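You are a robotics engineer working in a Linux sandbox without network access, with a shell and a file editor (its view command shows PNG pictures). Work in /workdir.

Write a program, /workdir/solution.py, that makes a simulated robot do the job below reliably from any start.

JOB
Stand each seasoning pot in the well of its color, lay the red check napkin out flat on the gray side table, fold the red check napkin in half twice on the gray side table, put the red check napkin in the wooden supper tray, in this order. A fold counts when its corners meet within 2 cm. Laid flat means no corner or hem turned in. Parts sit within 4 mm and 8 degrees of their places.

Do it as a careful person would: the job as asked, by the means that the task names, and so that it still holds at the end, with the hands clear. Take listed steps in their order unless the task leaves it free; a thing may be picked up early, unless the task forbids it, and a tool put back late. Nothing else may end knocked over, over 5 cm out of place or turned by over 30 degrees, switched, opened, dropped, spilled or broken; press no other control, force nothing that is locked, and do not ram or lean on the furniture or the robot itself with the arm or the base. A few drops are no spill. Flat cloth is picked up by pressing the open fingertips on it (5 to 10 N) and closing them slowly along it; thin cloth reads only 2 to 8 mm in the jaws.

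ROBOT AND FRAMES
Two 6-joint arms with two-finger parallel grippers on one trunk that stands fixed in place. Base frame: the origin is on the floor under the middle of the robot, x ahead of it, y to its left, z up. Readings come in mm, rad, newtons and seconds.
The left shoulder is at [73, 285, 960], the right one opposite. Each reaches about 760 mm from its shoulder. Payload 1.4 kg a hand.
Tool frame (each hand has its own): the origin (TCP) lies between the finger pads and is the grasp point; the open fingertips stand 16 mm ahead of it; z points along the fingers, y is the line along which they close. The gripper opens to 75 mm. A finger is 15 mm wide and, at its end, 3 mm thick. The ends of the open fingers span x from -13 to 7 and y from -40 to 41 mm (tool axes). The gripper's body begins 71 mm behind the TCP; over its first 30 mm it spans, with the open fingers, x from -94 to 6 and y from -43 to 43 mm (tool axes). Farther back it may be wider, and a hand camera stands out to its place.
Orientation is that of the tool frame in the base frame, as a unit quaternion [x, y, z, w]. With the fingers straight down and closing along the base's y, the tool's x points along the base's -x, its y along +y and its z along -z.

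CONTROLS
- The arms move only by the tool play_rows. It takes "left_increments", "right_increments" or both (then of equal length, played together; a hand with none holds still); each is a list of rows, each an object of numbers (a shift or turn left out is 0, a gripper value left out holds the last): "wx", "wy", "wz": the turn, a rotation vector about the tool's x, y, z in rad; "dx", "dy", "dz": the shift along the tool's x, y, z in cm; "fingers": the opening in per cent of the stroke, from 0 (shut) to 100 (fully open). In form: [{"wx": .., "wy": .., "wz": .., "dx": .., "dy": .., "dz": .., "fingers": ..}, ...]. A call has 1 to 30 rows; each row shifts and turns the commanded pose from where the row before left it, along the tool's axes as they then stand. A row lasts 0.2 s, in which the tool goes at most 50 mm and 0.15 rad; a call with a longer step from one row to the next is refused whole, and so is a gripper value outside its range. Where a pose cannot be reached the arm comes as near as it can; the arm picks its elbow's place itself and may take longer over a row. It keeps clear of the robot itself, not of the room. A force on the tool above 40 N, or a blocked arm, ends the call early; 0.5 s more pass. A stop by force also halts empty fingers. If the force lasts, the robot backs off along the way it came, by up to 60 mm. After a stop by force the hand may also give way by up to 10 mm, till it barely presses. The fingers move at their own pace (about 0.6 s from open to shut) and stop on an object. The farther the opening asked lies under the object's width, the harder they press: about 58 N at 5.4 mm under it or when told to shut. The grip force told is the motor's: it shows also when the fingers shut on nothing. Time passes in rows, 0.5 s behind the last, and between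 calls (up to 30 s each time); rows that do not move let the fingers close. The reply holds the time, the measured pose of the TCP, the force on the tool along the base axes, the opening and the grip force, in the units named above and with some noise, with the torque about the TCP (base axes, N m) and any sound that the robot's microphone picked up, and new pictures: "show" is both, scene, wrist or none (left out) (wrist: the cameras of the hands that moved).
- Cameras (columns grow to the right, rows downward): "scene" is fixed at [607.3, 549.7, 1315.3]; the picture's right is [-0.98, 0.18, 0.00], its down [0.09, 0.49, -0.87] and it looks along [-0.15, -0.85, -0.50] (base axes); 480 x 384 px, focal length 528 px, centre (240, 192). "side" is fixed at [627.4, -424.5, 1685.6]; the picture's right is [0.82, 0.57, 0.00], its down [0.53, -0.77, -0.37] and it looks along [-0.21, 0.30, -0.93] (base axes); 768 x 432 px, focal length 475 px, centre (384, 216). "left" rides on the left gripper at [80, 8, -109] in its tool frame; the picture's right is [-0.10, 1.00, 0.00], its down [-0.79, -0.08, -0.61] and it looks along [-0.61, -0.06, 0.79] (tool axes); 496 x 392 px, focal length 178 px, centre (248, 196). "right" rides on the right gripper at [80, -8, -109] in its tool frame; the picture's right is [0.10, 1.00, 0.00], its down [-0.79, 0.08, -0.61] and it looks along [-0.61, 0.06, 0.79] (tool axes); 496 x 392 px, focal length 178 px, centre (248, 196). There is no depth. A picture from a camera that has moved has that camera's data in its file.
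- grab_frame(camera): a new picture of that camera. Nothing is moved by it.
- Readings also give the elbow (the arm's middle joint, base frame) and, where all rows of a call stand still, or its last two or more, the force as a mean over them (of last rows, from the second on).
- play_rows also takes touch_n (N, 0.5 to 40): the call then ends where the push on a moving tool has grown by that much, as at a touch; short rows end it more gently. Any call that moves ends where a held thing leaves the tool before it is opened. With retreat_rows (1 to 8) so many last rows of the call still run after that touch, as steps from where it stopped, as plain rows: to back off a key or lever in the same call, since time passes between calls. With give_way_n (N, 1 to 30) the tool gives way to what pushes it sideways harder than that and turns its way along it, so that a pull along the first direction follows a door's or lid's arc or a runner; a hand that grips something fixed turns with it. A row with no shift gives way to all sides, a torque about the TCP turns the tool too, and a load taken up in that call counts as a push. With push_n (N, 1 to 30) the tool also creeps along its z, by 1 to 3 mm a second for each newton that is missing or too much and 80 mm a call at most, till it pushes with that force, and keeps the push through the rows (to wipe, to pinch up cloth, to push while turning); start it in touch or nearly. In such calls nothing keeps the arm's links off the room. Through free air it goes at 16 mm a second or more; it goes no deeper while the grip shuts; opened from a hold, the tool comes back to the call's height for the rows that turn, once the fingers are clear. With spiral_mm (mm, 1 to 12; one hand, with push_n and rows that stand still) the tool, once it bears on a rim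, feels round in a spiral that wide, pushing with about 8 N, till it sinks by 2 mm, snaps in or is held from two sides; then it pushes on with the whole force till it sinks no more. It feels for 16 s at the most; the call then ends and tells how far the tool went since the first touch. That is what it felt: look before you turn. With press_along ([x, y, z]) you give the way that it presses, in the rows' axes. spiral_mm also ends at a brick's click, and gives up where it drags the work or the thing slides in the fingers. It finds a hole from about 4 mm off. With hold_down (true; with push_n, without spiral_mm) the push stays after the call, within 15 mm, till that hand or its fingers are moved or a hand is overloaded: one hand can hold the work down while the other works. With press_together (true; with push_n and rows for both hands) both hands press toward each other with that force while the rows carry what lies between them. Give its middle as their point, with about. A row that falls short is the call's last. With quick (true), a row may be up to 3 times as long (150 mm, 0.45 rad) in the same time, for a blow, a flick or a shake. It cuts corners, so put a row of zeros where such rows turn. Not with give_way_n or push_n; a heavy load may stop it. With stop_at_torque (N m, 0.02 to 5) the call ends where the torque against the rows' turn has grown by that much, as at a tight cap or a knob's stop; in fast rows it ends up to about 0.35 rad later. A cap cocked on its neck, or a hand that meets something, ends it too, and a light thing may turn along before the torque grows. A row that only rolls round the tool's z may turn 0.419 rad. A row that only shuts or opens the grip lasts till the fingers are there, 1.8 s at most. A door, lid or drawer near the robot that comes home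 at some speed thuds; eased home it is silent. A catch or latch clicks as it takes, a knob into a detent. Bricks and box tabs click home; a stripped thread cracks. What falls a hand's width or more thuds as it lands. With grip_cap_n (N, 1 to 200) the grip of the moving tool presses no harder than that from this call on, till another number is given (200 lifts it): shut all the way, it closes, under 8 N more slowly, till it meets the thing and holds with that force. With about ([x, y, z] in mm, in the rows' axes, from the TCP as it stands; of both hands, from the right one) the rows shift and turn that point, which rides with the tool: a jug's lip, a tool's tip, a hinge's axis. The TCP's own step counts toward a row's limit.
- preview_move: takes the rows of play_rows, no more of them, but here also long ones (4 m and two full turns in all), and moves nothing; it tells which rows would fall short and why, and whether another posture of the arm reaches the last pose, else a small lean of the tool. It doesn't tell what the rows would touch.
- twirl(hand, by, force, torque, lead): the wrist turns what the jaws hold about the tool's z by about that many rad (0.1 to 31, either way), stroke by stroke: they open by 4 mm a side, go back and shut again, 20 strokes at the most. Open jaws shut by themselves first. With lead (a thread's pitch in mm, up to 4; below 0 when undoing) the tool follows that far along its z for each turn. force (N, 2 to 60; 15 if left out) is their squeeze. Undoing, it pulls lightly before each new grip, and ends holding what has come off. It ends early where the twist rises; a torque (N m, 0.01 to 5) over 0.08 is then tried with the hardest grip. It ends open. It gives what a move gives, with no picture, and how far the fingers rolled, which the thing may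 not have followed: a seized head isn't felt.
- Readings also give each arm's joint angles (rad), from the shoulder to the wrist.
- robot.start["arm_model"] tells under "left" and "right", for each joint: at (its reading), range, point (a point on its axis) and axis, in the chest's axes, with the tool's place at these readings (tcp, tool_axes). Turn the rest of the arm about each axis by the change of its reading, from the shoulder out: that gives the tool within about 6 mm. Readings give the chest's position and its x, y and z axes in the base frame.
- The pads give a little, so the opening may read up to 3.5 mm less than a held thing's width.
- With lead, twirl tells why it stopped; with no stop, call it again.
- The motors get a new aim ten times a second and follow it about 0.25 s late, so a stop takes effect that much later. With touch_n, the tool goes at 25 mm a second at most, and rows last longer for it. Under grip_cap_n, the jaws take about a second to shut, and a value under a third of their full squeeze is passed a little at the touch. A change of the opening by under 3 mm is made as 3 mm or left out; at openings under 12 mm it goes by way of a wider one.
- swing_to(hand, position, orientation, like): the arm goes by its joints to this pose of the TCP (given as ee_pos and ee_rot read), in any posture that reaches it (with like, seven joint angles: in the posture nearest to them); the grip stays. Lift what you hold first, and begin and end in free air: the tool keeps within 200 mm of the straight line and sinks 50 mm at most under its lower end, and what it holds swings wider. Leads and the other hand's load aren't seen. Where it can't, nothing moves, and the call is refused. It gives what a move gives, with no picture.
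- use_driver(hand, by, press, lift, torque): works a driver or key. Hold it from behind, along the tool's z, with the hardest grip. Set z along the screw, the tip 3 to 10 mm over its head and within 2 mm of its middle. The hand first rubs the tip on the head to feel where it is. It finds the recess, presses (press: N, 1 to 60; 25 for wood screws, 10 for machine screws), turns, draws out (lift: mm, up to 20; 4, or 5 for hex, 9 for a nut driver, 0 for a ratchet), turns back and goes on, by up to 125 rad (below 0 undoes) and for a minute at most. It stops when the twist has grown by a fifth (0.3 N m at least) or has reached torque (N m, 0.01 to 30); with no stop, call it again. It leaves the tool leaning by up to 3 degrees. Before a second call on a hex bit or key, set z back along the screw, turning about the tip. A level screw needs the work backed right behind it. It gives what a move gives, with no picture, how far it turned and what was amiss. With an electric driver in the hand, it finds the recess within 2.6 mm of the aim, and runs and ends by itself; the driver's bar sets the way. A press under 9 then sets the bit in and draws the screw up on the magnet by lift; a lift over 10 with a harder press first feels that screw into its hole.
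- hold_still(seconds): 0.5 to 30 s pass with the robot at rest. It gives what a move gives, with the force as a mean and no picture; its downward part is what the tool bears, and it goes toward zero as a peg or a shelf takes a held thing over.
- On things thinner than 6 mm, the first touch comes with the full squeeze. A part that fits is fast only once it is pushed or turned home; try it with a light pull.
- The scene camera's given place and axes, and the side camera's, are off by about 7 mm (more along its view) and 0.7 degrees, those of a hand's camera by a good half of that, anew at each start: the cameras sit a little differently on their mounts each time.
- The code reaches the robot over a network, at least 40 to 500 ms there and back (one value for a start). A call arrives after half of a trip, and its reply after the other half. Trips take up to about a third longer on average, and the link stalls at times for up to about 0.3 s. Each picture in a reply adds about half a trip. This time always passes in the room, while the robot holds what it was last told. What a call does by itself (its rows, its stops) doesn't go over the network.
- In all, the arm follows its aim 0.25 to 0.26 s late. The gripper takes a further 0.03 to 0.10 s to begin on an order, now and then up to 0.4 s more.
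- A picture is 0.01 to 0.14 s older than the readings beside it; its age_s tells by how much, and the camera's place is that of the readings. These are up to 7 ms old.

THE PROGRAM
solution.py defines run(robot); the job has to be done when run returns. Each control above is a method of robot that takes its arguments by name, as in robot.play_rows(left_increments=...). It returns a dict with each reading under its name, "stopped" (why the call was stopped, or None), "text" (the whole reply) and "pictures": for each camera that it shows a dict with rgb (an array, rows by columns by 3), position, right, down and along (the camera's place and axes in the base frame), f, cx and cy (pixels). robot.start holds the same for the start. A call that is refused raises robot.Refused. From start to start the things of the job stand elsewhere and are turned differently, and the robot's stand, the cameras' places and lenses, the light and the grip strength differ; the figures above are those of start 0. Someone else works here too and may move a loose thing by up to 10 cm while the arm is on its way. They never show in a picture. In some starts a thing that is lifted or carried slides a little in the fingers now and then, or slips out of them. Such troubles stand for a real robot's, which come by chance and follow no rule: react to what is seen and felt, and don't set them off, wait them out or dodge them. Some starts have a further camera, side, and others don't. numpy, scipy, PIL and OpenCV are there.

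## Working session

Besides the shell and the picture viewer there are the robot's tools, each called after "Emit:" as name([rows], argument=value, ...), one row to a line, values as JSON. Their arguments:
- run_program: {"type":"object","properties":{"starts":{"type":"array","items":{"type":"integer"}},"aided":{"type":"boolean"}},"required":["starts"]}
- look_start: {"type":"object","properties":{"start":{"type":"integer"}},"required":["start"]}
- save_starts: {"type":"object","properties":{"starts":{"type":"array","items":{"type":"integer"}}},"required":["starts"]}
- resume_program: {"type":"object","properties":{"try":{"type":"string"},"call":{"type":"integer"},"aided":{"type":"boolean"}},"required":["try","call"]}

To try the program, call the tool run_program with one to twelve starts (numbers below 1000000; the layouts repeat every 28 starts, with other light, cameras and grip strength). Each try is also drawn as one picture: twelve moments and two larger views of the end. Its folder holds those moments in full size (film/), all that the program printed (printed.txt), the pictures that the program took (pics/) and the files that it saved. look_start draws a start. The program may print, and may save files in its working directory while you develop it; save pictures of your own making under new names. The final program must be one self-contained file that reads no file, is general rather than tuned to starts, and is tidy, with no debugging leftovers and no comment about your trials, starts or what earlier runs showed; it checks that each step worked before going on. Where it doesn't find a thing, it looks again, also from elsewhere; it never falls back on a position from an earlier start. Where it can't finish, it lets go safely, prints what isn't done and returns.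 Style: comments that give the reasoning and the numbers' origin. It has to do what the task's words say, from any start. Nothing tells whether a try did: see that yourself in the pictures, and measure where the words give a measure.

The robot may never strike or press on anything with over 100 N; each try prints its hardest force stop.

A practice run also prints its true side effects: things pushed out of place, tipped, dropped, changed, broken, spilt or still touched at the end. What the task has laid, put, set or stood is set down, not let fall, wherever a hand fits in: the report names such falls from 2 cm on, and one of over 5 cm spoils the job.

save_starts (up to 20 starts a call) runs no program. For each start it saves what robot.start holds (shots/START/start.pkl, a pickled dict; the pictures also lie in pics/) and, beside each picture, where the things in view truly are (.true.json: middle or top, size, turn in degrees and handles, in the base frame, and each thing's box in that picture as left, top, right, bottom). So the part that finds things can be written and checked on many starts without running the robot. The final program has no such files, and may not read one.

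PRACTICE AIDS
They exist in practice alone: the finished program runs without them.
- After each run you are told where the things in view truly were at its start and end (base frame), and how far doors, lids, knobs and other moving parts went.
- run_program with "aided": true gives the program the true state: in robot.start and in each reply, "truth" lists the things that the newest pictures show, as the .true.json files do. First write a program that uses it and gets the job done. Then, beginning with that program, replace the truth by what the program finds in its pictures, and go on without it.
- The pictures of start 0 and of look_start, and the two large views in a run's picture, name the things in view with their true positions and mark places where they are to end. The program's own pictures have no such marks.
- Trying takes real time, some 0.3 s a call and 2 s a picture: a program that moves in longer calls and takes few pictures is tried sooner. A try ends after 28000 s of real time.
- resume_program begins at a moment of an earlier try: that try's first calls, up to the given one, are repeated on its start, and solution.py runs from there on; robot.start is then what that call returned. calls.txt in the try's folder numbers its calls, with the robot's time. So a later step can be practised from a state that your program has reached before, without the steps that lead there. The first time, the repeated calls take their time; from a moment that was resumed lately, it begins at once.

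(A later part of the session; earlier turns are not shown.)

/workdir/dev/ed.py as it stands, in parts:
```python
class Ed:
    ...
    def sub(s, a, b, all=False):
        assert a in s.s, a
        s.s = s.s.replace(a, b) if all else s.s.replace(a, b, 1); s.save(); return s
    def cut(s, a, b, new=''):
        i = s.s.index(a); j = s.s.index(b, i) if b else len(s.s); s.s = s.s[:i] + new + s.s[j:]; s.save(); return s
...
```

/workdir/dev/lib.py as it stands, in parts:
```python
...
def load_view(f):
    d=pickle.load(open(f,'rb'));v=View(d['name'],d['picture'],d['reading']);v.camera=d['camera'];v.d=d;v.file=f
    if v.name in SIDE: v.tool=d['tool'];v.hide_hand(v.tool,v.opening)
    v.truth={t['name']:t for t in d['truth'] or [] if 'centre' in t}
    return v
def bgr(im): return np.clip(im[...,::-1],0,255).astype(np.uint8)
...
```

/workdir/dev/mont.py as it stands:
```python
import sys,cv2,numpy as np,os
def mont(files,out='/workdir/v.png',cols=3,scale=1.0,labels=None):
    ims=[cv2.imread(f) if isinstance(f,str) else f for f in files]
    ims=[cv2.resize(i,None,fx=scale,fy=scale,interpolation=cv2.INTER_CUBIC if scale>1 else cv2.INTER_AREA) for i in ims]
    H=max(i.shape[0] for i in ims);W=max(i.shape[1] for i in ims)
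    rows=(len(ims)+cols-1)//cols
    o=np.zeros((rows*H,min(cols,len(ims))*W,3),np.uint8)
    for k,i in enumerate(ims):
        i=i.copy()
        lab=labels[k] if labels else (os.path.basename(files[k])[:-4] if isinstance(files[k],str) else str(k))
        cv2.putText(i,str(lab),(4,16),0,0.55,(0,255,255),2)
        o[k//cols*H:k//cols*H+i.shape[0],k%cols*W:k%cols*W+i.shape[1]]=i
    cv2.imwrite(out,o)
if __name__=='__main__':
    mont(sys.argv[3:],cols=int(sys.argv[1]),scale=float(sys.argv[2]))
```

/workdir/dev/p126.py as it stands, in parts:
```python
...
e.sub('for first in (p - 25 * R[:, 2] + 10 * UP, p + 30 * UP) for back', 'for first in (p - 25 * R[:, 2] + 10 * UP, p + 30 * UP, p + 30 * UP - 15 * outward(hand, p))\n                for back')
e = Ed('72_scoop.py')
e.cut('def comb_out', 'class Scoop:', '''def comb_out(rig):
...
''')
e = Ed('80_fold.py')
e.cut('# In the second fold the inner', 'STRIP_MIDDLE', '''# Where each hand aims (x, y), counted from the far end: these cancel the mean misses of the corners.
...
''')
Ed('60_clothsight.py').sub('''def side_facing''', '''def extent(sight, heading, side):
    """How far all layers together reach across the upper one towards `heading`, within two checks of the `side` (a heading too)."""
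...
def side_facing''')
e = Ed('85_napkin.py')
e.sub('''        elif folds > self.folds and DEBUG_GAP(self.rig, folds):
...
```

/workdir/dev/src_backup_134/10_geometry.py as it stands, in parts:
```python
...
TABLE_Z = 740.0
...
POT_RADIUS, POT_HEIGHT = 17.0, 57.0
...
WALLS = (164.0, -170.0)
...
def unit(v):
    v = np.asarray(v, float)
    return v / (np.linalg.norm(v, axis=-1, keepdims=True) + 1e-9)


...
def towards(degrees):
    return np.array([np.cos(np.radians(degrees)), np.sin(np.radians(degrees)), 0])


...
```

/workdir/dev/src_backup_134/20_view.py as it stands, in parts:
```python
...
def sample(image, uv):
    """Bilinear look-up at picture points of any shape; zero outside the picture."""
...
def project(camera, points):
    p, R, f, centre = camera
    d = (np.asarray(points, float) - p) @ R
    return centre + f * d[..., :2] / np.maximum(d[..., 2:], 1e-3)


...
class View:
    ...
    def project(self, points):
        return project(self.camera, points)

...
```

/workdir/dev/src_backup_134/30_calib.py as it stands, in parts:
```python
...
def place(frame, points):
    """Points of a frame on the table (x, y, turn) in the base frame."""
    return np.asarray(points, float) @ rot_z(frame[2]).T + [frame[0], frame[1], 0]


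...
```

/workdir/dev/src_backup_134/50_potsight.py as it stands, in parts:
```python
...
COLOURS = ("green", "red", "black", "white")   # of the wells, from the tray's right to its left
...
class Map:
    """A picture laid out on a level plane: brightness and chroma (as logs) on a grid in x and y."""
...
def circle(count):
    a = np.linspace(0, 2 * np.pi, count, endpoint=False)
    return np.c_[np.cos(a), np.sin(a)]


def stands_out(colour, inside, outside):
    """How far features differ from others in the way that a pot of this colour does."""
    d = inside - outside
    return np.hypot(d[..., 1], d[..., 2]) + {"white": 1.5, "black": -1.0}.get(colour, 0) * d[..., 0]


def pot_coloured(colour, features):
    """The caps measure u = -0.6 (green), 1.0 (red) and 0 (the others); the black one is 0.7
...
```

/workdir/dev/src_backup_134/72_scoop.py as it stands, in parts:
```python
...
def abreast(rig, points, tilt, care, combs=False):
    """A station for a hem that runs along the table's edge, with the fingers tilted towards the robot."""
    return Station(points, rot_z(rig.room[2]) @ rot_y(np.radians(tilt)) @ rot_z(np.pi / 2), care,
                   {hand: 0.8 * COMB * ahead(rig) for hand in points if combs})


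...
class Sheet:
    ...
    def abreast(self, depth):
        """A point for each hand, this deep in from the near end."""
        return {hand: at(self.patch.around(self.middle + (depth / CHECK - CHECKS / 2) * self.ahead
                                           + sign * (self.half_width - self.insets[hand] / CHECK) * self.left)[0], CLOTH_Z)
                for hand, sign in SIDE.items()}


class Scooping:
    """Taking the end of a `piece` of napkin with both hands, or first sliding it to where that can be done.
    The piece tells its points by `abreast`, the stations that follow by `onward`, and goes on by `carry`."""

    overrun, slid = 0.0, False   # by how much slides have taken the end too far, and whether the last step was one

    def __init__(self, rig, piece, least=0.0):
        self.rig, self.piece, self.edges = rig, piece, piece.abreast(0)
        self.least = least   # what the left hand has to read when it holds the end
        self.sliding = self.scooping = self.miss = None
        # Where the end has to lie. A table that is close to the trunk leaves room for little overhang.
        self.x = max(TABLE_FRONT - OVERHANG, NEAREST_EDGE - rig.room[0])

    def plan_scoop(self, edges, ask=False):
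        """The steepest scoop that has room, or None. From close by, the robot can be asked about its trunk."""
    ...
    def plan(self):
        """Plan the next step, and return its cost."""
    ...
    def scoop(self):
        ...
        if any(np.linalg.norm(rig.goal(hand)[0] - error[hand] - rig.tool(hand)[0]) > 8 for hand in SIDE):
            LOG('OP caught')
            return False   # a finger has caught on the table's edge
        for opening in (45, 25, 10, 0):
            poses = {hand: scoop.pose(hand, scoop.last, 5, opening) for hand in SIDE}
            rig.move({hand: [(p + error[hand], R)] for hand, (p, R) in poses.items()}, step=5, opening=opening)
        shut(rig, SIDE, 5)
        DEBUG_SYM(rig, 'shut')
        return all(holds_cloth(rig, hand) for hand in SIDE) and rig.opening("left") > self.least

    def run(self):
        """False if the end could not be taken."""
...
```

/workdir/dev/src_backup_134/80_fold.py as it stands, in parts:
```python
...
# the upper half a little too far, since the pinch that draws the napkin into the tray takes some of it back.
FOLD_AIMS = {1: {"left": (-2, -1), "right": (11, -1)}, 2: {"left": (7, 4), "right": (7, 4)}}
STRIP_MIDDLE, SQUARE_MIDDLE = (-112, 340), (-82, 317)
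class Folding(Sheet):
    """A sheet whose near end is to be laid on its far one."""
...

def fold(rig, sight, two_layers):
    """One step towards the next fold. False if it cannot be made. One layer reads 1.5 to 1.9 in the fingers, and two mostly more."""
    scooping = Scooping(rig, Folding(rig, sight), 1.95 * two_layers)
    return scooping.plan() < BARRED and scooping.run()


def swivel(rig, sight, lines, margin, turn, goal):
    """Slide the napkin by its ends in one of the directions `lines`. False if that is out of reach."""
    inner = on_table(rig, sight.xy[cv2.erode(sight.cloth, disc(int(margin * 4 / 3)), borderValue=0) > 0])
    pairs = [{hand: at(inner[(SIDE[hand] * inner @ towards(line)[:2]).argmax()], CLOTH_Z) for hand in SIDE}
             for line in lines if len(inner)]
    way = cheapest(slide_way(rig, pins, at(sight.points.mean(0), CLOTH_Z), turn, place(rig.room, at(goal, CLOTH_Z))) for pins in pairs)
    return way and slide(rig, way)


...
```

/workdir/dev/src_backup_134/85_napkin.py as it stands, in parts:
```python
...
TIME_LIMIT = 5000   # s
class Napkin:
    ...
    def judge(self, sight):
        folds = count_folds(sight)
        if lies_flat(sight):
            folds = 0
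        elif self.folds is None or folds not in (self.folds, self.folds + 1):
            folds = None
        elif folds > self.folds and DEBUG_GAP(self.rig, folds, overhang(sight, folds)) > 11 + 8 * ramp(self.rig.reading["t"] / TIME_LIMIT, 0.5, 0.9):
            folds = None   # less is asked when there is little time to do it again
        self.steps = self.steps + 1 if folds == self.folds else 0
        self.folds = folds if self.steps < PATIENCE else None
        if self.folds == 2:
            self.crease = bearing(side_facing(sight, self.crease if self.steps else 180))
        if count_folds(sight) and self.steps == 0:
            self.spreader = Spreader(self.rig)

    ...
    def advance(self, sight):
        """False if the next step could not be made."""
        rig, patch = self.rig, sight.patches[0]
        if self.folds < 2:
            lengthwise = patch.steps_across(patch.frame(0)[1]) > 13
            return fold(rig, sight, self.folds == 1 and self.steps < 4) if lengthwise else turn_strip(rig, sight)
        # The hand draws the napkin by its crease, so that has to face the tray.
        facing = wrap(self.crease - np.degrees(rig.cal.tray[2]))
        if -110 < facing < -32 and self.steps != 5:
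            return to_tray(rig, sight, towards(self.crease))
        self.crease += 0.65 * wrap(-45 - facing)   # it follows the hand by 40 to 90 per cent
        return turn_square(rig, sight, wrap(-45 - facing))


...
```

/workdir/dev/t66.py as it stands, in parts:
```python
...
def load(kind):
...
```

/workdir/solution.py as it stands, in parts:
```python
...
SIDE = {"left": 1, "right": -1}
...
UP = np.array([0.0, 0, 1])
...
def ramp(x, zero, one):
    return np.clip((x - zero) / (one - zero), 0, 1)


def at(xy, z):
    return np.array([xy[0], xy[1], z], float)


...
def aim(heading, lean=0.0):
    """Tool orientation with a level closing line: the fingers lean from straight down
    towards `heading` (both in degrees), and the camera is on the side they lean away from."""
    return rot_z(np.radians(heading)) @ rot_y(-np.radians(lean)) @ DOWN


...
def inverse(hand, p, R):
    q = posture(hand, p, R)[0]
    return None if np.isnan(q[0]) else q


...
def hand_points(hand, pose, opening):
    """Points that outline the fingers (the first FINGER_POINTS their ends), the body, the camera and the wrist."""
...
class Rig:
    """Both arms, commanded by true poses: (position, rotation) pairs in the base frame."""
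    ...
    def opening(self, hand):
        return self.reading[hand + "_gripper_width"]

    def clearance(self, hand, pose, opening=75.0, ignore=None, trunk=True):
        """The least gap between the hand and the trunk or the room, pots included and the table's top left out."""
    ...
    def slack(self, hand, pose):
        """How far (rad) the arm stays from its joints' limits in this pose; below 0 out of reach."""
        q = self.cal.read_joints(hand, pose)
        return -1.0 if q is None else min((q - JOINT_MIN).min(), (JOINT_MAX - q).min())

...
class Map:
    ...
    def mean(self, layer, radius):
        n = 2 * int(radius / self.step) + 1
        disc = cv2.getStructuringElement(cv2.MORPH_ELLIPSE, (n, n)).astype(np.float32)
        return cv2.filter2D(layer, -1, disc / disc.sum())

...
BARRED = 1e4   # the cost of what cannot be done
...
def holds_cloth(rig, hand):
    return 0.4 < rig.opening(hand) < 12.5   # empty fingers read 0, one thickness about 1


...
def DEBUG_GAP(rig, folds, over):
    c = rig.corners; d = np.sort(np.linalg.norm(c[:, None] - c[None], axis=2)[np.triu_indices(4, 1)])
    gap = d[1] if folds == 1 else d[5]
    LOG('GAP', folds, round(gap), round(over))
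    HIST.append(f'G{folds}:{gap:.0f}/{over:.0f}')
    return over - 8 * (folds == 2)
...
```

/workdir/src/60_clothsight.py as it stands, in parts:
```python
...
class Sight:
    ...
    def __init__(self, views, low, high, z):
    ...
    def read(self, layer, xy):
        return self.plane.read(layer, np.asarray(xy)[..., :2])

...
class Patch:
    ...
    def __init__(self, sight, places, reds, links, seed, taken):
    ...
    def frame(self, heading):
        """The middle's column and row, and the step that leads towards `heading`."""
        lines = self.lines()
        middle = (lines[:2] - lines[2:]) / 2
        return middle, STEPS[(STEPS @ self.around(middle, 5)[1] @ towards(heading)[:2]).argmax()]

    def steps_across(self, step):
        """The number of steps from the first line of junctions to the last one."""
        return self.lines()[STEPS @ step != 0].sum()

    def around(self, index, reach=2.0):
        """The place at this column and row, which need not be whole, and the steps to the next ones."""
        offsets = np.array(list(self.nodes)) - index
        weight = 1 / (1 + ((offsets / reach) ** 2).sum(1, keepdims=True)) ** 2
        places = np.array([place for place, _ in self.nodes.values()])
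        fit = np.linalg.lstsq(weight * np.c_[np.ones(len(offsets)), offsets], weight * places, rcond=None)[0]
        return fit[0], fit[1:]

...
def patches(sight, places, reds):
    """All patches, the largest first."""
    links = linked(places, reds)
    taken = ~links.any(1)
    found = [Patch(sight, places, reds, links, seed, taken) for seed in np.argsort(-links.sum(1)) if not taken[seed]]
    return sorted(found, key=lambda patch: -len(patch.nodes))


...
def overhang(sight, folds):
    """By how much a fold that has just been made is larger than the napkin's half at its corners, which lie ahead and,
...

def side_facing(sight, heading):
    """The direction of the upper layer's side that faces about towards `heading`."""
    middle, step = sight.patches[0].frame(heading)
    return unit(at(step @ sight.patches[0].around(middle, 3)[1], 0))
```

View /workdir/v.png

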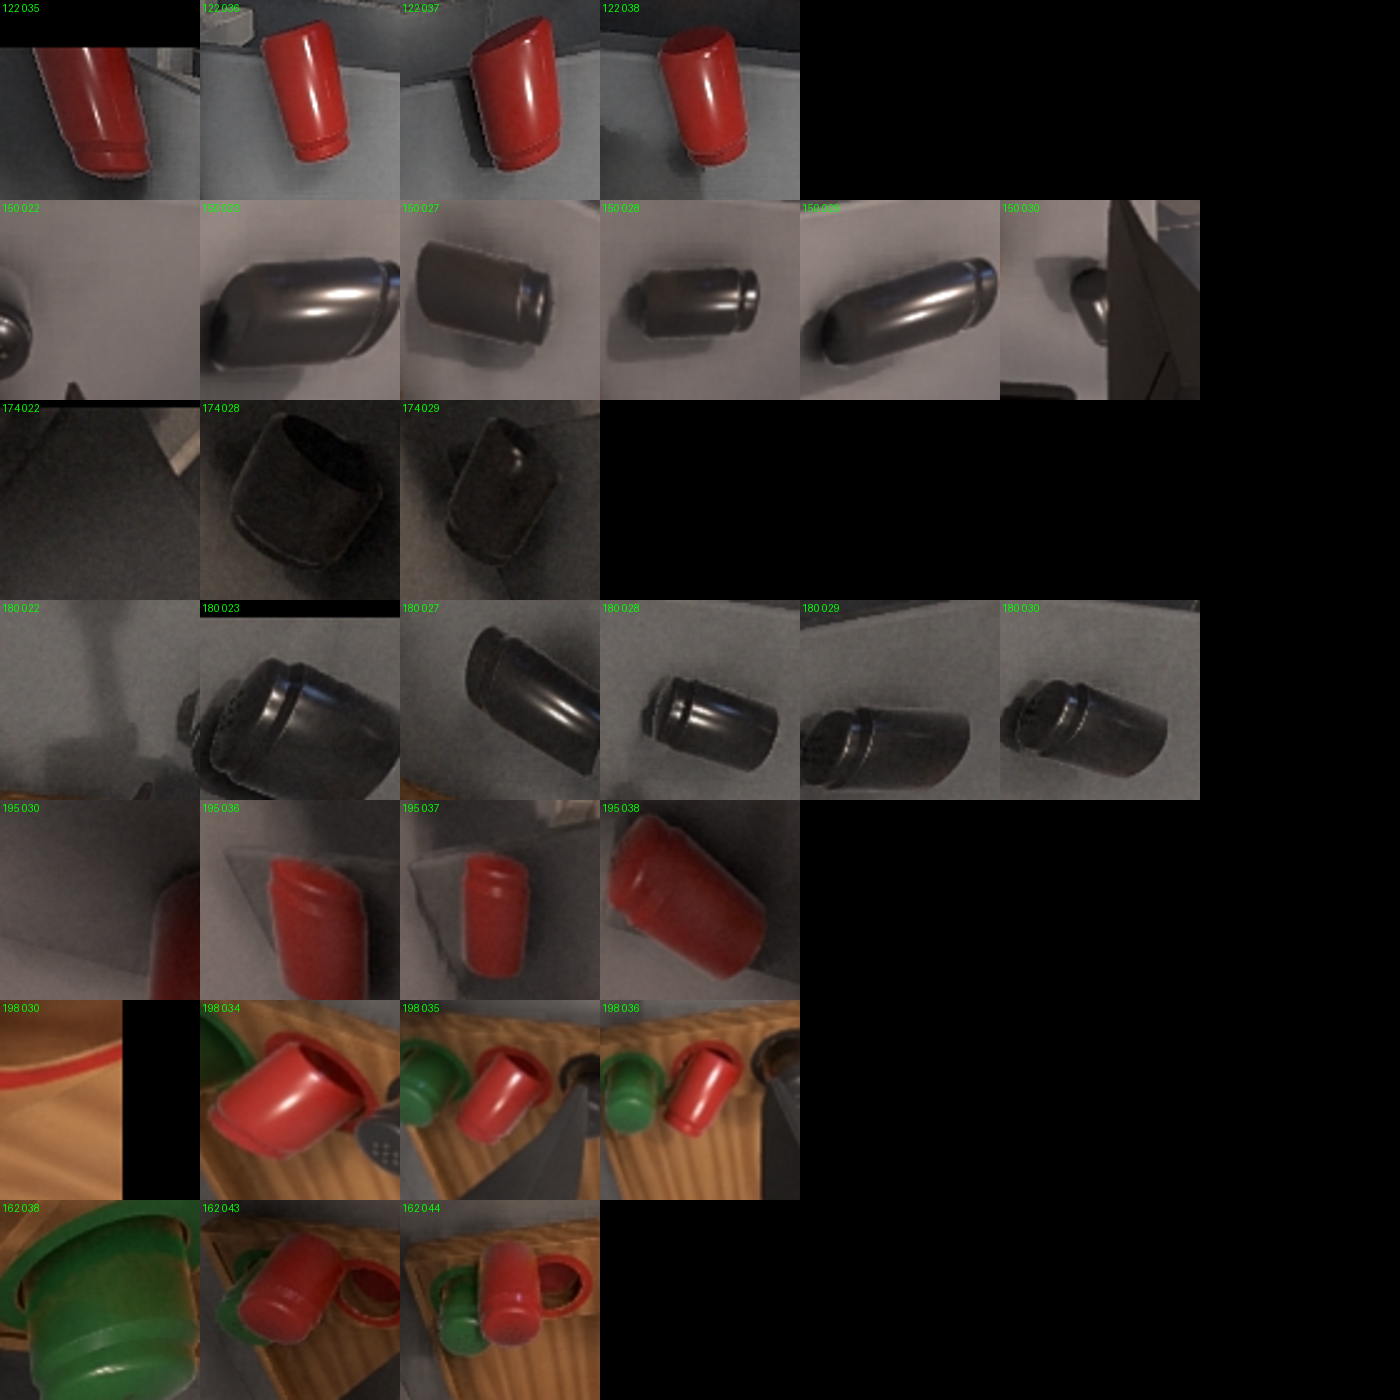

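```bash
cd /workdir/dev; cp -r ../src src_backup_135; cat > ed135.py <<'E'
from ed import Ed
e=Ed('60_clothsight.py')
e.sub('''def side_facing(''','''def corner_misread(sight, folds):
    """By how many stripes the checks at the upper layer's free corners differ from what is due there. Those of a
    smooth corner read up to 0.5 off; one that is tucked under shows the table or another layer."""
    patch, worst = sight.patches[0], 0
    for side in (90, -90)[:3 - folds]:
        (middle, step), aside = patch.frame(0), patch.frame(side)[1]
        last = middle + (patch.steps_across(step) * step + patch.steps_across(aside) * aside) / 2
        due = (np.floor(last + (step + aside) / 2) % 2 == 0).sum()
        points = patch.around(last + 0.6 * (step + aside), 1.5)[0] + np.mgrid[-1:2, -1:2].reshape(2, -1).T
        worst = max(worst, abs(sight.read(sight.stripes, points).mean() - due))
    return worst


def side_facing(''')
e=Ed('85_napkin.py')
e.cut("        elif folds > self.folds and DEBUG_GAP","        self.steps = self.steps + 1",'''        elif folds > self.folds:
            leeway = 1 + 0.7 * ramp(self.rig.reading["t"] / TIME_LIMIT, 0.6, 0.9)   # when there is little time to do it again
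            if DEBUG_GAP(self.rig, folds, overhang(sight, folds)) > 11 * leeway or corner_misread(sight, folds) > 0.55 * leeway:
                folds = None
''')
e.sub("fold(rig, sight, self.folds == 1 and self.steps < 4)","fold(rig, sight, self.folds + 1)")
e=Ed('80_fold.py')
e.sub('{1: {"left": (-2, -1), "right": (11, -1)}','{1: {"left": (-6, 2), "right": (12, 0)}')
e.cut("def fold(rig","def swivel",'''def fold(rig, sight, layers):
    """One step towards the next fold. False if it cannot be made."""
    scooping = Scooping(rig, Folding(rig, sight), layers)
    return scooping.plan() < BARRED and scooping.run()


''')
e=Ed('72_scoop.py')
e.cut("    def __init__(self, rig, piece, least=0.0):","        self.sliding = self.scooping = self.miss",'''    def __init__(self, rig, piece, layers=1):
        self.rig, self.piece, self.edges, self.layers = rig, piece, piece.abreast(0), layers
''')
e.sub('''were the last step''' if 0 else '''and whether the last step was one
''','''and whether the last step was one
    singles = []                 # what the fingers have read on a single layer
''')
e.sub('''        return all(holds_cloth(rig, hand) for hand in SIDE) and rig.opening("left") > self.least
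''','''        return all(holds_cloth(rig, hand) for hand in SIDE) and self.has_all_layers()

    def has_all_layers(self):
        """One layer reads 1.5 to 1.9 in the fingers, as strong as the grip is, and two read 0.4 more or over.
        They lie loose on each other in the left hand only, since the right one has the crease."""
        widths = [self.rig.opening(hand) for hand in SIDE]
        if self.layers == 1:
            self.singles.extend(widths)
            return True
        least = min(np.median(self.singles or 2) + 0.33, 1.95)
        return widths[0] > least and np.mean(widths) > least - 0.02
''')
E
python3 ed135.py; cat lib.py | head -40; cat > t102.py <<'E'
from lib import *
import solution as S
rig=Rig.__new__(Rig)
class C:
    def read_joints(s,hand,pose,*a): return inverse(hand,*pose)
rig.cal=C(); rig.pots={}; rig.room=np.array([530,-380,0.])
def ok(p,R,op=52):
    sl=rig.slack('right',(p,R)); 
    return sl>0.08 and rig.slack('right',(p+90*UP,R))>0.05 and rig.clearance('right',(p,R),op)>3 and hand_points('right',(p,R),op)[32:,2].min()>745
for spot in ((330,-280),(300,-400),(330,-150),(290,-490),(250,-460),(400,-180)):
    print(spot)
    for L,z in ((0,762),(20,763),(-20,763),(38,765),(-45,765),(-52,765),(40,780),(45,782),(-52,780)):
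        print('%4d %d'%(L,z),''.join('#' if ok(at(spot,z),aim(h,L)) else '.' for h in range(-180,180,10)))
E
python3 t102.py
```

```text
import glob,pickle,sys,json
sys.path.insert(0,'/workdir/dev')
for _f in sorted(glob.glob('/workdir/src/[0-8]*.py')): exec(compile(open(_f).read(),_f,'exec'))
np.set_printoptions(precision=2,suppress=True,linewidth=170)
from mont import mont
def truth_of(i):
    th={}
    for f in glob.glob(f'/workdir/shots/{i}/pics/*.true.json'):
        for t in json.load(open(f))['things']: th[t['name']+('_top' if 'top' in t else '')]=t
    return th
def load_view(f):
    d=pickle.load(open(f,'rb'));v=View(d['name'],d['picture'],d['reading']);v.camera=d['camera'];v.d=d;v.file=f
    if v.name in SIDE: v.tool=d['tool'];v.hide_hand(v.tool,v.opening)
    v.truth={t['name']:t for t in d['truth'] or [] if 'centre' in t}
    return v
def bgr(im): return np.clip(im[...,::-1],0,255).astype(np.uint8)
def ortho(v,x0,x1,y0,y1,res=1.,z=742):
    X,Y=np.meshgrid(np.arange(x1,x0,-res),np.arange(y1,y0,-res),indexing='ij')
    im=bgr(sample(v.image,v.project(np.stack([X,Y,0*X+z],-1)))*1.3).copy()
    for x in range(int(x0)//50*50+50,int(x1),50):
        for y in range(int(y0)//50*50+50,int(y1),50): cv2.circle(im,(int((y1-y)/res),int((x1-x)/res)),1,(255,255,0),-1)
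        cv2.putText(im,str(x),(0,int((x1-x)/res)),0,.35,(255,255,0))
    for y in range(int(y0)//50*50+50,int(y1),50): cv2.putText(im,str(y),(int((y1-y)/res)-10,im.shape[0]-3),0,.35,(255,255,0))
    n=v.truth.get('red check napkin')
    if n:
        for i,c in enumerate(n['own_corners']):
            c=v.on_plane(v.project(np.array(c,float)),z);cv2.putText(im,str(i),(int((y1-c[1])/res)+3,int((x1-c[0])/res)),0,.4,(0,255,0));cv2.circle(im,(int((y1-c[1])/res),int((x1-c[0])/res)),2,(0,255,0),-1)
    return im
class FakeRobot:
    def __init__(s, fixed):
        s.start={'pictures':{n:None for n in fixed},'t':1}
        for h in SIDE:
            p,R=np.array([215.,320*SIDE[h],1000]),aim(0,5)
            s.start.update({h+'_ee_pos':p,h+'_ee_rot':Rotation.from_matrix(R).as_quat(),h+'_joint angles':np.insert(inverse(h,p,R),2,0),h+'_gripper_width':75.})
def fake_rig(start,tray=None):
    state,cov,fixed=pickle.load(open(f'/workdir/cache/{start}.pkl','rb'))
    rig=Rig(FakeRobot(fixed));rig.cal.state,rig.cal.cov=state,cov
    if tray is not None: rig.cal.state[:3]=tray
    rig.room=rig.cal.tray.copy();rig.pots={c:well_top(rig,c) for c in COLOURS};return rig
def LOG(*a): passTraceback (most recent call last):
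  File "/workdir/dev/t102.py", line 2, in <module>
    import solution as S
  File "/workdir/solution.py", line 2605, in <module>
    START = int(re.search(r'start(\d+)', os.getcwd()).group(1))
                ^^^^^^^^^^^^^^^^^^^^^^^^^^^^^^^^^^^^^^^^^^^
AttributeError: 'NoneType' object has no attribute 'group'
```

```bash
cd /workdir/dev; sed -i '/import solution/d' t102.py; python3 t102.py; cat >> ../src/50_potsight.py <<'E'


AXIS_Z = TABLE_Z + POT_RADIUS   # of a pot that lies on its side


def lying_scores(planes, colour, places, gap):
    """How much the outline of a pot that lies at each of these places (x, y, bearing) stands out, from 0 to 1.
    The colours are read `gap` to either side of it, in maps at the height of its axis."""
    # Points of the outline: how far along the axis, and the normal's angle to that.
    along = np.array([-20, -10, 0, 10, 18] * 2 + [POT_HEIGHT / 2 - 1] * 3 + [1 - POT_HEIGHT / 2] * 3)[:, None]
    angles = np.radians([90] * 5 + [-90] * 5 + [-35, 0, 35, 145, 180, 215])
    centre, axis, side, out = places[:, None, :2], *(np.stack([np.cos(a), np.sin(a)], -1) for a in
                                                      np.radians(places[:, 2:]) + np.array([0 * angles, 0 * angles + np.pi / 2, angles])[:, None])
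    total, count = 0, 0
    for plane in planes:
        lean = plane.lean(centre + along * axis)
        a, b = (out * side).sum(2, keepdims=True), (out * lean).sum(2, keepdims=True)
        rim = centre + along * axis + (POT_RADIUS - 0.5) * (a * side + b * lean) / (np.hypot(a, b) + 1e-6)
        inside, outside = (plane.read(plane.features, rim + sign * gap * out) for sign in (-1, 1))
        seen = np.minimum(plane.read(plane.seen, rim + gap * out), plane.read(plane.seen, rim - gap * out)) > 0.9
        total += seen * pot_coloured(colour, inside) * ramp(stands_out(colour, inside, outside), 0.05, 0.4)
        count += seen
    return total.sum(1) / (count.sum(1) + len(angles) / 2)


def cap_side(views, place):
    """1 if the cap of a lying pot is at the end towards its bearing, else -1. The groove under the cap runs round the pot."""
    axis, along, grooves = towards(place[2]), np.arange(-26, 26.1, 0.5), 0
    for view in views:
        way = view.camera[0] - at(place, AXIS_Z)
        facing = unit(way - (way @ axis) * axis)
        ring = circle(36)[np.arange(-4, 5)] @ [facing, np.cross(axis, facing)]
        uv = view.project(at(place, AXIS_Z) + along[:, None, None] * axis + (POT_RADIUS - 0.7) * ring)
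        bright = np.log(1 + sample(view.image, uv).mean(2)).mean(1)
        lines = cv2.GaussianBlur(bright, (1, 0), 0, sigmaY=1.5) - cv2.GaussianBlur(bright, (1, 0), 0, sigmaY=5)
        grooves += lines.ravel() ** 2 * (sample(view.free, uv).min() > 0.9) * (abs(unit(way) @ axis) < 0.6)
    ends = [grooves[abs(along - sign * 16.5) < 5.1].sum() for sign in (1, -1)]
    DEBUG_ENDS(ends, grooves)
    return 1 if ends[0] > ends[1] else -1


def find_lying(views, colour, low, high):
    """The middle of a pot that lies between two corners and the bearing of its cap, with a score from 0 to 1."""
    planes = [Map(view, low - 70, high + 70, AXIS_Z, 1.5) for view in views]
    filled = sum(plane.mean(pot_coloured(colour, plane.features) * plane.seen, 12) for plane in planes)
    filled = filled / (sum(plane.mean(plane.seen, 12) for plane in planes) + 0.3)
    spots = planes[0].xy[46:-46:3, 46:-46:3][filled[46:-46:3, 46:-46:3] > 0.25]
    places = np.array([[x, y, turn] for x, y in spots for turn in range(0, 180, 15)] + [[*low[:2], 0]])
    for gap, reach in ((6, 2.0), (4, 1.0), (3, 0.5), (3, 0)):
        scores = lying_scores(planes, colour, places, gap)
        best = places[scores > scores.max() - 0.005][0]
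        places = best + np.mgrid[-3:4, -3:4, -3:4].reshape(3, -1).T * reach * [1, 1, 2]
    return best + [0, 0, 90 - 90 * cap_side(views, best)], scores.max()
E
cat > t103.py <<'E'
from lib import *
import multiprocessing as mp, os, time
ENDS=[0]
def DEBUG_ENDS(e,g): ENDS[0]=e
def one(w):
    r,n=w; out=[]
    fs=sorted(glob.glob(f'/workdir/runs/{r}/views/*.pkl'))[n:n+6]
    vs=[load_view(f) for f in fs]; T={}
    for v in vs: T.update(v.truth)
    t=vs[-1].d['tray']
    for c in COLOURS:
        P=T.get(c+' seasoning pot')
        if not P or (P['tilt']<45 and P['centre'][2]>770): continue
        t0=time.time(); pl,sc=find_lying(vs,c,place(t,[-300,WALLS[1],0]),place(t,[-150,300,0]))
        out.append(f"{r} {n} {c:5s} tilt {P['tilt']:3d} score {sc:.2f} at {pl} err {pl[:2]-P['centre'][:2]} ends {np.array(ENDS[0])*100} {time.time()-t0:.1f}s")
    return '\n'.join(out)
jobs=[]
for r in ['118_start122','123_start150','125_start174','128_start180','134_start195']:
    fs=sorted(glob.glob(f'/workdir/runs/{r}/views/*.pkl'))[:70]
    P=[pickle.load(open(f,'rb'))['tool'] for f in fs]; t=pickle.load(open(fs[15],'rb'))['tray']
    # surveys start high and on the left
    idx=[i for i,p in enumerate(P) if i>8 and p is not None and i+5<len(P) and all(q is not None and q[0][2]>880 for q in P[i:i+6]) and P[i+1][0][1]-P[i+5][0][1]>250 and P[i][0][1]>-260 and P[i][0][1]<P[i+1][0][1] and P[i+4][0][1]>P[i+5][0][1]]
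    jobs+=[(r,i) for i in idx[:4]]
print(jobs)
with mp.Pool(2) as Q: print('\n'.join(Q.map(one,jobs,1)))
E
time python3 t103.py
```

```text
(330, -280)
   0 762 .......########################.....
  20 763 ........######################......
 -20 763 ......##########################....
  38 765 .........###################........
 -45 765 ....................................
 -52 765 ....................................
  40 780 ..........##################........
  45 782 ..........##################........
 -52 780 ....................................
(300, -400)
   0 762 ....########################........
  20 763 .....######################.........
 -20 763 ...#..........###############.......
  38 765 .......########......###............
 -45 765 ....................................
 -52 765 ....................................
  40 780 .......########.......##............
  45 782 .......#######........#.............
 -52 780 ....................................
(330, -150)
   0 762 .........########################...
  20 763 ..........######################....
 -20 763 ........##########################..
  38 765 ............###################.....
 -45 765 ....................................
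 -52 765 ....................................
  40 780 ............###################.....
  45 782 ............###################.....
 -52 780 ....................................
(290, -490)
   0 762 ....................................
  20 763 ....................................
 -20 763 ...................##...............
  38 765 .......#####........................
 -45 765 ....................................
 -52 765 ....................................
  40 780 ......#######.......................
  45 782 .....#########......................
 -52 780 ....................................
(250, -460)
   0 762 ....................................
  20 763 ....########........................
 -20 763 ..................##########........
  38 765 .....#######........................
 -45 765 ....................................
 -52 765 ....................................
  40 780 .....#######........................
  45 782 ......######........................
 -52 780 ....................................
(400, -180)
   0 762 ........########################....
  20 763 .........######################.....
 -20 763 ........############.############...
  38 765 ...........###################......
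 -45 765 ....................................
 -52 765 ....................................
  40 780 ...........###################......
  45 782 ...........###################......
 -52 780 ....................................
[('118_start122', 10), ('118_start122', 31), ('118_start122', 39), ('118_start122', 47), ('123_start150', 10), ('123_start150', 23), ('123_start150', 31), ('123_start150', 45), ('125_start174', 10), ('125_start174', 23), ('125_start174', 37), ('125_start174', 43), ('128_start180', 10), ('128_start180', 23), ('128_start180', 39), ('128_start180', 45), ('134_start195', 10), ('134_start195', 31), ('134_start195', 39), ('134_start195', 47)]
multiprocessing.pool.RemoteTraceback: 
"""
Traceback (most recent call last):
  File "/workdir/dev/t103.py", line 14, in one
    t0=time.time(); pl,sc=find_lying(vs,c,place(t,[-300,WALLS[1],0]),place(t,[-150,300,0]))
                          ~~~~~~~~~~^^^^^^^^^^^^^^^^^^^^^^^^^^^^^^^^^^^^^^^^^^^^^^^^^^^^^^^
  File "/workdir/src/50_potsight.py", line 220, in find_lying
    return best + [0, 0, 90 - 90 * cap_side(views, best)], scores.max()
                                   ~~~~~~~~^^^^^^^^^^^^^
  File "/workdir/src/50_potsight.py", line 205, in cap_side
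    DEBUG_ENDS(ends, grooves)
    ^^^^^^^^^^
NameError: name 'DEBUG_ENDS' is not defined
"""

The above exception was the direct cause of the following exception:

Traceback (most recent call last):
  File "/workdir/dev/t103.py", line 25, in <module>
    with mp.Pool(2) as Q: print('\n'.join(Q.map(one,jobs,1)))
                                          ~~~~~^^^^^^^^^^^^
NameError: name 'DEBUG_ENDS' is not defined

real	0m3.764s
user	0m5.843s
sys	0m0.739s
```

```bash
cd /workdir/dev; sed -i 's/for L,z in .*/for L,z in ((0,762),(20,763),(35,765),(48,765),(52,765),(-25,765),(-32,765),(-38,765),(52,780),(58,785),(-38,780),(-30,780)):/' t102.py; python3 t102.py; sed -i 's/^def DEBUG_ENDS.*/def DEBUG_ENDS(e,g): ENDS[0]=e\nimport lib; lib.DEBUG_ENDS=DEBUG_ENDS/' t103.py; time python3 t103.py
```

```text
(330, -280)
   0 762 .......########################.....
  20 763 ........######################......
  35 765 .........####################.......
  48 765 ..........########..########........
  52 765 ...........######....######.........
 -25 765 ......##########################....
 -32 765 .....############################...
 -38 765 .....###########......###########...
  52 780 ...........######....######.........
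  58 785 ...........#####......#####.........
 -38 780 .....##########........##########...
 -30 780 .....###########################....
(300, -400)
   0 762 ....########################........
  20 763 .....######################.........
  35 765 .......########......###............
  48 765 ........######......................
  52 765 ........#####.......................
 -25 765 ...#..........################......
 -32 765 ...............###############......
 -38 765 ..................############......
  52 780 ........#####.......................
  58 785 .........####.......................
 -38 780 ...................###########......
 -30 780 ...............###############......
(330, -150)
   0 762 .........########################...
  20 763 ..........######################....
  35 765 ...........####################.....
  48 765 ............##################......
  52 765 .............#################......
 -25 765 ........##########################..
 -32 765 ........##########......###########.
 -38 765 ........#########.........#########.
  52 780 .............#################......
  58 785 .............#################......
 -38 780 ........########...........########.
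 -30 780 ........##########.......##########.
(290, -490)
   0 762 ....................................
  20 763 ....................................
  35 765 ........###.........................
  48 765 ......########......................
  52 765 ......########......................
 -25 765 ...................###....##........
 -32 765 ...................#########........
 -38 765 ...................#########........
  52 780 ......########......................
  58 785 .......######.......................
 -38 780 ...................#########........
 -30 780 ...................#########........
(250, -460)
   0 762 ....................................
  20 763 ....########........................
  35 765 .....#######........................
  48 765 ......######........................
  52 765 ......#####.........................
 -25 765 ..................##########........
 -32 765 ..................##########........
 -38 765 ..................###########.......
  52 780 ......#####.........................
  58 785 .......####.........................
 -38 780 ..................###########.......
 -30 780 ..................##########........
(400, -180)
   0 762 ........########################....
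  20 763 .........######################.....
  35 765 ..........#####################.....
  48 765 ...........###################......
  52 765 ............#################.......
 -25 765 ........#########.......#########...
 -32 765 ........#######...........#######...
 -38 765 .......#######.............######...
  52 780 ............#################.......
  58 785 ............#################.......
 -38 780 .......#######.............######...
 -30 780 ........#######...........#######...
[('118_start122', 10), ('118_start122', 31), ('118_start122', 39), ('118_start122', 47), ('123_start150', 10), ('123_start150', 23), ('123_start150', 31), ('123_start150', 45), ('125_start174', 10), ('125_start174', 23), ('125_start174', 37), ('125_start174', 43), ('128_start180', 10), ('128_start180', 23), ('128_start180', 39), ('128_start180', 45), ('134_start195', 10), ('134_start195', 31), ('134_start195', 39), ('134_start195', 47)]
118_start122 10 green tilt   0 score 0.28 at [ 381.34 -283.66   18.  ] err [-10.66  -7.66] ends [12.31  1.28] 0.1s
118_start122 10 red   tilt   0 score 0.45 at [ 328.34 -554.16  111.  ] err [ 8.34 -5.16] ends [0.07 0.05] 0.1s
118_start122 10 black tilt   0 score 0.39 at [ 346.84 -327.16  170.  ] err [18.84 -9.16] ends [8.65 0.84] 0.6s
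118_start122 10 white tilt   0 score 0.39 at [ 328.34 -489.66  347.  ] err [-0.66 -6.66] ends [0.3  2.95] 0.7s
118_start122 31 red   tilt  90 score 0.64 at [ 288.79 -367.74   18.  ] err [ 1.79 -3.74] ends [2.55 0.18] 0.2s
118_start122 39 red   tilt  90 score 0.65 at [ 289.79 -369.74    3.  ] err [ 1.79 -3.74] ends [3.93 0.07] 0.2s
118_start122 47 red   tilt  90 score 0.64 at [ 290.79 -379.24    2.  ] err [ 1.79 -3.24] ends [3.58 0.05] 0.2s
123_start150 10 green tilt   0 score 0.27 at [ 383.69 -282.01   26.  ] err [-8.31 -6.01] ends [4.4  0.59] 0.1s
123_start150 10 red   tilt   0 score 0.42 at [ 326.69 -553.51  290.  ] err [ 6.69 -4.51] ends [0.04 0.07] 0.2s
123_start150 10 black tilt   0 score 0.37 at [ 349.19 -333.51  140.  ] err [ 21.19 -15.51] ends [1.89 0.51] 0.5s
123_start150 10 white tilt   0 score 0.43 at [ 338.19 -496.51  298.  ] err [  9.19 -13.51] ends [ 1.   10.16] 0.7s
123_start150 23 red   tilt   0 score 0.41 at [ 320.19 -558.03  311.  ] err [ 0.19 -9.03] ends [0.03 0.16] 0.2s
123_start150 23 black tilt  90 score 0.75 at [ 322.69 -280.53  278.  ] err [ 1.69 -6.53] ends [ 7.18 18.87] 0.5s
123_start150 23 white tilt   0 score 0.62 at [ 288.69 -288.53   92.  ] err [-40.31 194.47] ends [0.06 0.02] 0.7s
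123_start150 31 red   tilt   0 score 0.42 at [ 336.19 -576.53  297.  ] err [ 16.19 -27.53] ends [0.02 0.03] 0.1s
123_start150 31 black tilt  90 score 0.74 at [ 322.69 -279.53  278.  ] err [ 1.69 -5.53] ends [ 8.27 13.64] 0.5s
123_start150 31 white tilt   0 score 0.64 at [ 288.19 -280.53  273.  ] err [-40.81 202.47] ends [0.01 0.02] 0.7s
123_start150 45 black tilt  90 score 0.72 at [ 322.92 -280.28  278.  ] err [ 1.92 -6.28] ends [ 7.47 13.99] 0.5s
125_start174 10 green tilt   0 score 0.34 at [ 305.83 -174.25   71.  ] err [ 8.83 -2.25] ends [4.99 4.22] 0.1s
125_start174 10 red   tilt   0 score 0.38 at [ 260.33 -244.75  249.  ] err [ 4.33 -7.75] ends [1.78 5.82] 0.2s
125_start174 10 black tilt   0 score 0.58 at [ 210.33 -213.25  267.  ] err [-83.67 168.75] ends [0.29 1.34] 0.6s
125_start174 10 white tilt   0 score 0.40 at [ 237.33 -312.25  164.  ] err [-7.67  3.75] ends [10.21  0.78] 0.7s
125_start174 23 red   tilt   0 score 0.36 at [ 262.2  -246.34  256.  ] err [ 6.2  -9.34] ends [5.95 6.72] 0.1s
125_start174 23 black tilt  90 score 0.52 at [ 196.7  -202.84  321.  ] err [-50.3  262.16] ends [0. 0.] 0.5s
125_start174 23 white tilt   0 score 0.49 at [ 248.2  -301.84  282.  ] err [ 3.2  14.16] ends [0.38 0.85] 0.7s
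125_start174 37 black tilt  90 score 0.53 at [ 252.68 -462.09  325.  ] err [5.68 2.91] ends [ 0.51 11.89] 0.5s
125_start174 43 black tilt  90 score 0.59 at [ 210.18 -210.09  269.  ] err [-36.82 254.91] ends [1.03 2.07] 0.5s
128_start180 10 green tilt   0 score 0.00 at [ 221.98 -564.78  159.  ] err [-250.02 -355.78] ends [0.03 0.06] 0.1s
128_start180 10 red   tilt   0 score 0.35 at [ 317.48 -477.78  104.  ] err [ 13.48 -24.78] ends [0.63 0.05] 0.1s
128_start180 10 black tilt   0 score 0.56 at [ 340.48 -209.78   72.  ] err [12.48 -0.78] ends [31.18  8.03] 0.5s
128_start180 10 white tilt   0 score 0.45 at [ 354.98 -393.78  126.  ] err [ 5.98 -2.78] ends [3.66 3.21] 0.7s
128_start180 23 red   tilt   0 score 0.38 at [ 315.   -474.04  102.  ] err [ 11.   -21.04] ends [7.75 0.64] 0.1s
128_start180 23 black tilt  90 score 0.72 at [ 329.   -257.54  260.  ] err [ 5.   -2.54] ends [ 1.42 52.77] 0.6s
128_start180 23 white tilt   0 score 0.57 at [ 294.5  -269.04  267.  ] err [-54.5  121.96] ends [0.02 0.04] 0.7s
128_start180 39 black tilt  90 score 0.73 at [ 328.52 -262.18  260.  ] err [ 4.52 -7.18] ends [ 1.19 93.28] 0.5s
128_start180 45 black tilt  90 score 0.76 at [ 329.02 -256.18  260.  ] err [ 5.02 -1.18] ends [19.11 48.02] 0.5s
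134_start195 10 green tilt   0 score 0.34 at [ 342.18 -202.26   65.  ] err [7.18 1.74] ends [1.09 0.77] 0.1s
134_start195 10 red   tilt   0 score 0.44 at [ 348.18 -501.76  137.  ] err [ 4.18 -1.76] ends [0.06 0.04] 0.2s
134_start195 10 black tilt   0 score 0.37 at [ 347.18 -366.76  155.  ] err [17.18 -7.76] ends [11.59  0.82] 0.5s
134_start195 10 white tilt   0 score 0.40 at [ 291.18 -217.26   89.  ] err [-92.82 -75.26] ends [0.03 0.02] 0.6s
134_start195 31 red   tilt  90 score 0.56 at [ 308.25 -494.26  154.  ] err [4.25 0.74] ends [2.18 0.21] 0.2s
134_start195 39 red   tilt  90 score 0.56 at [ 308.25 -495.76  153.  ] err [ 4.25 -0.76] ends [2.44 0.35] 0.2s
134_start195 47 red   tilt  90 score 0.59 at [ 308.25 -494.76  155.  ] err [4.25 0.24] ends [2.37 0.07] 0.1s
real	0m9.609s
user	0m16.899s
sys	0m0.960s
```

```bash
cd /workdir/dev; cat > t104.py <<'E'
from lib import *
import lib
lib.DEBUG_ENDS=lambda *a:0
rows=[]
for r,n,c in (('118_start122',31,'red'),('123_start150',23,'black'),('123_start150',31,'black'),('125_start174',37,'black'),('128_start180',23,'black'),('128_start180',45,'black'),('134_start195',31,'red')):
    fs=sorted(glob.glob(f'/workdir/runs/{r}/views/*.pkl'))[n:n+6]
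    vs=[load_view(f) for f in fs]; t=vs[-1].d['tray']
    pl,sc=find_lying(vs,c,place(t,[-260,WALLS[1],0]),place(t,[-150,300,0]))
    axis,along=towards(pl[2]),np.arange(-40,40.1,.33); row=[]
    for view in vs:
        way = view.camera[0] - at(pl, AXIS_Z); facing = unit(way - (way @ axis) * axis)
        ring = circle(144)[np.arange(-30, 31)] @ [facing, np.cross(axis, facing)]
        uv = view.project(at(pl, AXIS_Z) + along[:, None, None] * axis + (POT_RADIUS - 0.7) * ring)
        im=bgr(sample(view.image,uv)*1.6).transpose(1,0,2).copy(); im=cv2.resize(im,None,fx=1,fy=1.6)
        for s in (-28.5,-16.5,16.5,28.5): im[:6,int((s+40)/.33)]=(0,255,0)
        cv2.putText(im,'%s %.2f'%(r[-3:],unit(way)@axis),(2,92),0,.4,(0,255,255)); row.append(im)
    rows.append(np.hstack(row))
cv2.imwrite('/workdir/v.png',np.vstack(rows))
E
python3 t104.py
```

```text
(no output)
```

View /workdir/v.png

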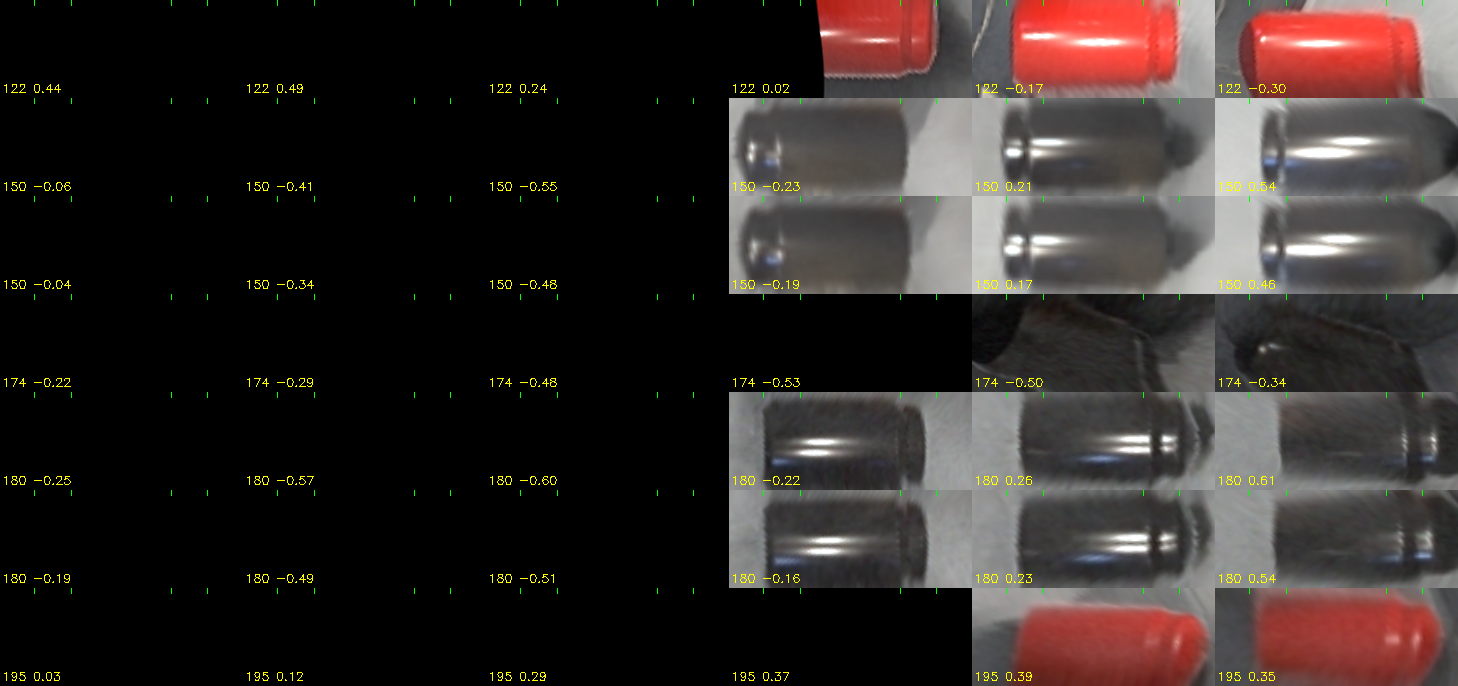

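```bash
cd /workdir/dev; cat > ed136.py <<'E'
from ed import Ed
e=Ed('50_potsight.py')
e.cut("def cap_side(","def find_lying",'''def cap_side(views, spot):
    """Above 0 if the cap of a pot that lies at this spot is at the end towards its bearing, else below 0.
    A dark groove runs round the pot under its cap, 19 mm from the middle."""
    axis, along, vote = towards(spot[2]), np.arange(-28, 28.1, 0.5), 0
    for view in views:
        way = view.camera[0] - at(spot, AXIS_Z)
        facing = unit(way - (way @ axis) * axis)
        ring = circle(72)[np.arange(-9, 10)] @ [facing, np.cross(axis, facing)]
        uv = view.project(at(spot, AXIS_Z) + along[:, None, None] * axis + (POT_RADIUS - 0.7) * ring)
        if sample(view.free, uv).min() > 0.9:
            bright = np.log(1 + sample(view.image, uv).mean((1, 2)))
            depth = np.minimum(bright[:-10], bright[10:]) - bright[5:-5]
            vote += depth[along[5:-5] > 13].max() - depth[along[5:-5] < -13].max()
            DEBUG_ENDS(depth[along[5:-5] > 13].max(), depth[along[5:-5] < -13].max())
    return vote


''')
e.sub("90 - 90 * cap_side(views, best)]","180 * (cap_side(views, best) < 0)]")
E
python3 ed136.py; sed -i 's/^def DEBUG_ENDS.*/def DEBUG_ENDS(a,b): ENDS[0].append((a,b))/; s/t0=time.time(); pl/t0=time.time(); ENDS[0]=[]; pl/; s/np.array(ENDS\[0\])\*100/(np.array(ENDS[0])*100).round().astype(int).tolist()/; s/\[-300,WALLS/[-260,WALLS/; s/^        if not P or .*/        if not P or P["tilt"]<45: continue/' t103.py; python3 t103.py
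```

```text
[('118_start122', 10), ('118_start122', 31), ('118_start122', 39), ('118_start122', 47), ('123_start150', 10), ('123_start150', 23), ('123_start150', 31), ('123_start150', 45), ('125_start174', 10), ('125_start174', 23), ('125_start174', 37), ('125_start174', 43), ('128_start180', 10), ('128_start180', 23), ('128_start180', 39), ('128_start180', 45), ('134_start195', 10), ('134_start195', 31), ('134_start195', 39), ('134_start195', 47)]

118_start122 31 red   tilt  90 score 0.65 at [ 288.29 -367.68   18.  ] err [ 1.29 -3.68] ends [[13, 0], [9, 3]] 0.1s
118_start122 39 red   tilt  90 score 0.65 at [ 290.79 -369.68    5.  ] err [ 2.79 -3.68] ends [[14, 1], [14, 2]] 0.1s
118_start122 47 red   tilt  90 score 0.63 at [ 290.29 -379.68    2.  ] err [ 1.29 -3.68] ends [[12, 1], [9, 4]] 0.1s

123_start150 23 black tilt  90 score 0.75 at [ 322.69 -280.63   98.  ] err [ 1.69 -6.63] ends [[1, 1], [41, 4], [4, -1]] 0.3s
123_start150 31 black tilt  90 score 0.74 at [ 323.19 -279.63   99.  ] err [ 2.19 -5.63] ends [[0, 1], [36, 3], [14, 1]] 0.3s
123_start150 45 black tilt  90 score 0.71 at [ 322.92 -280.18   98.  ] err [ 1.92 -6.18] ends [[0, 0], [40, 1], [16, 0]] 0.3s

125_start174 23 black tilt  90 score 0.50 at [ 250.2 -456.9  307. ] err [3.2 8.1] ends [[3, 20], [11, 4]] 0.3s
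125_start174 37 black tilt  90 score 0.51 at [ 252.18 -461.74  325.  ] err [5.18 3.26] ends [[2, 20], [-1, 8]] 0.3s
125_start174 43 black tilt  90 score 0.49 at [ 253.68 -473.74   10.  ] err [ 6.68 -8.74] ends [[7, 3], [4, 5]] 0.3s

128_start180 23 black tilt  90 score 0.72 at [ 329.   -255.98  259.  ] err [ 5.   -0.98] ends [[2, 6], [5, 67], [0, 17]] 0.3s
128_start180 39 black tilt  90 score 0.73 at [ 329.02 -262.09  261.  ] err [ 5.02 -7.09] ends [[-2, 1], [1, 76], [1, 25]] 0.3s
128_start180 45 black tilt  90 score 0.75 at [ 329.52 -256.09  258.  ] err [ 5.52 -1.09] ends [[14, 8], [8, 63], [3, 27]] 0.3s

134_start195 31 red   tilt  90 score 0.54 at [ 307.75 -496.18  160.  ] err [ 3.75 -1.18] ends [[5, 1], [12, 1]] 0.1s
134_start195 39 red   tilt  90 score 0.57 at [ 308.25 -495.68  153.  ] err [ 4.25 -0.68] ends [[3, 0], [15, 0]] 0.1s
134_start195 47 red   tilt  90 score 0.59 at [ 308.25 -494.68  155.  ] err [4.25 0.32] ends [[8, 1], [14, 0]] 0.1s
```

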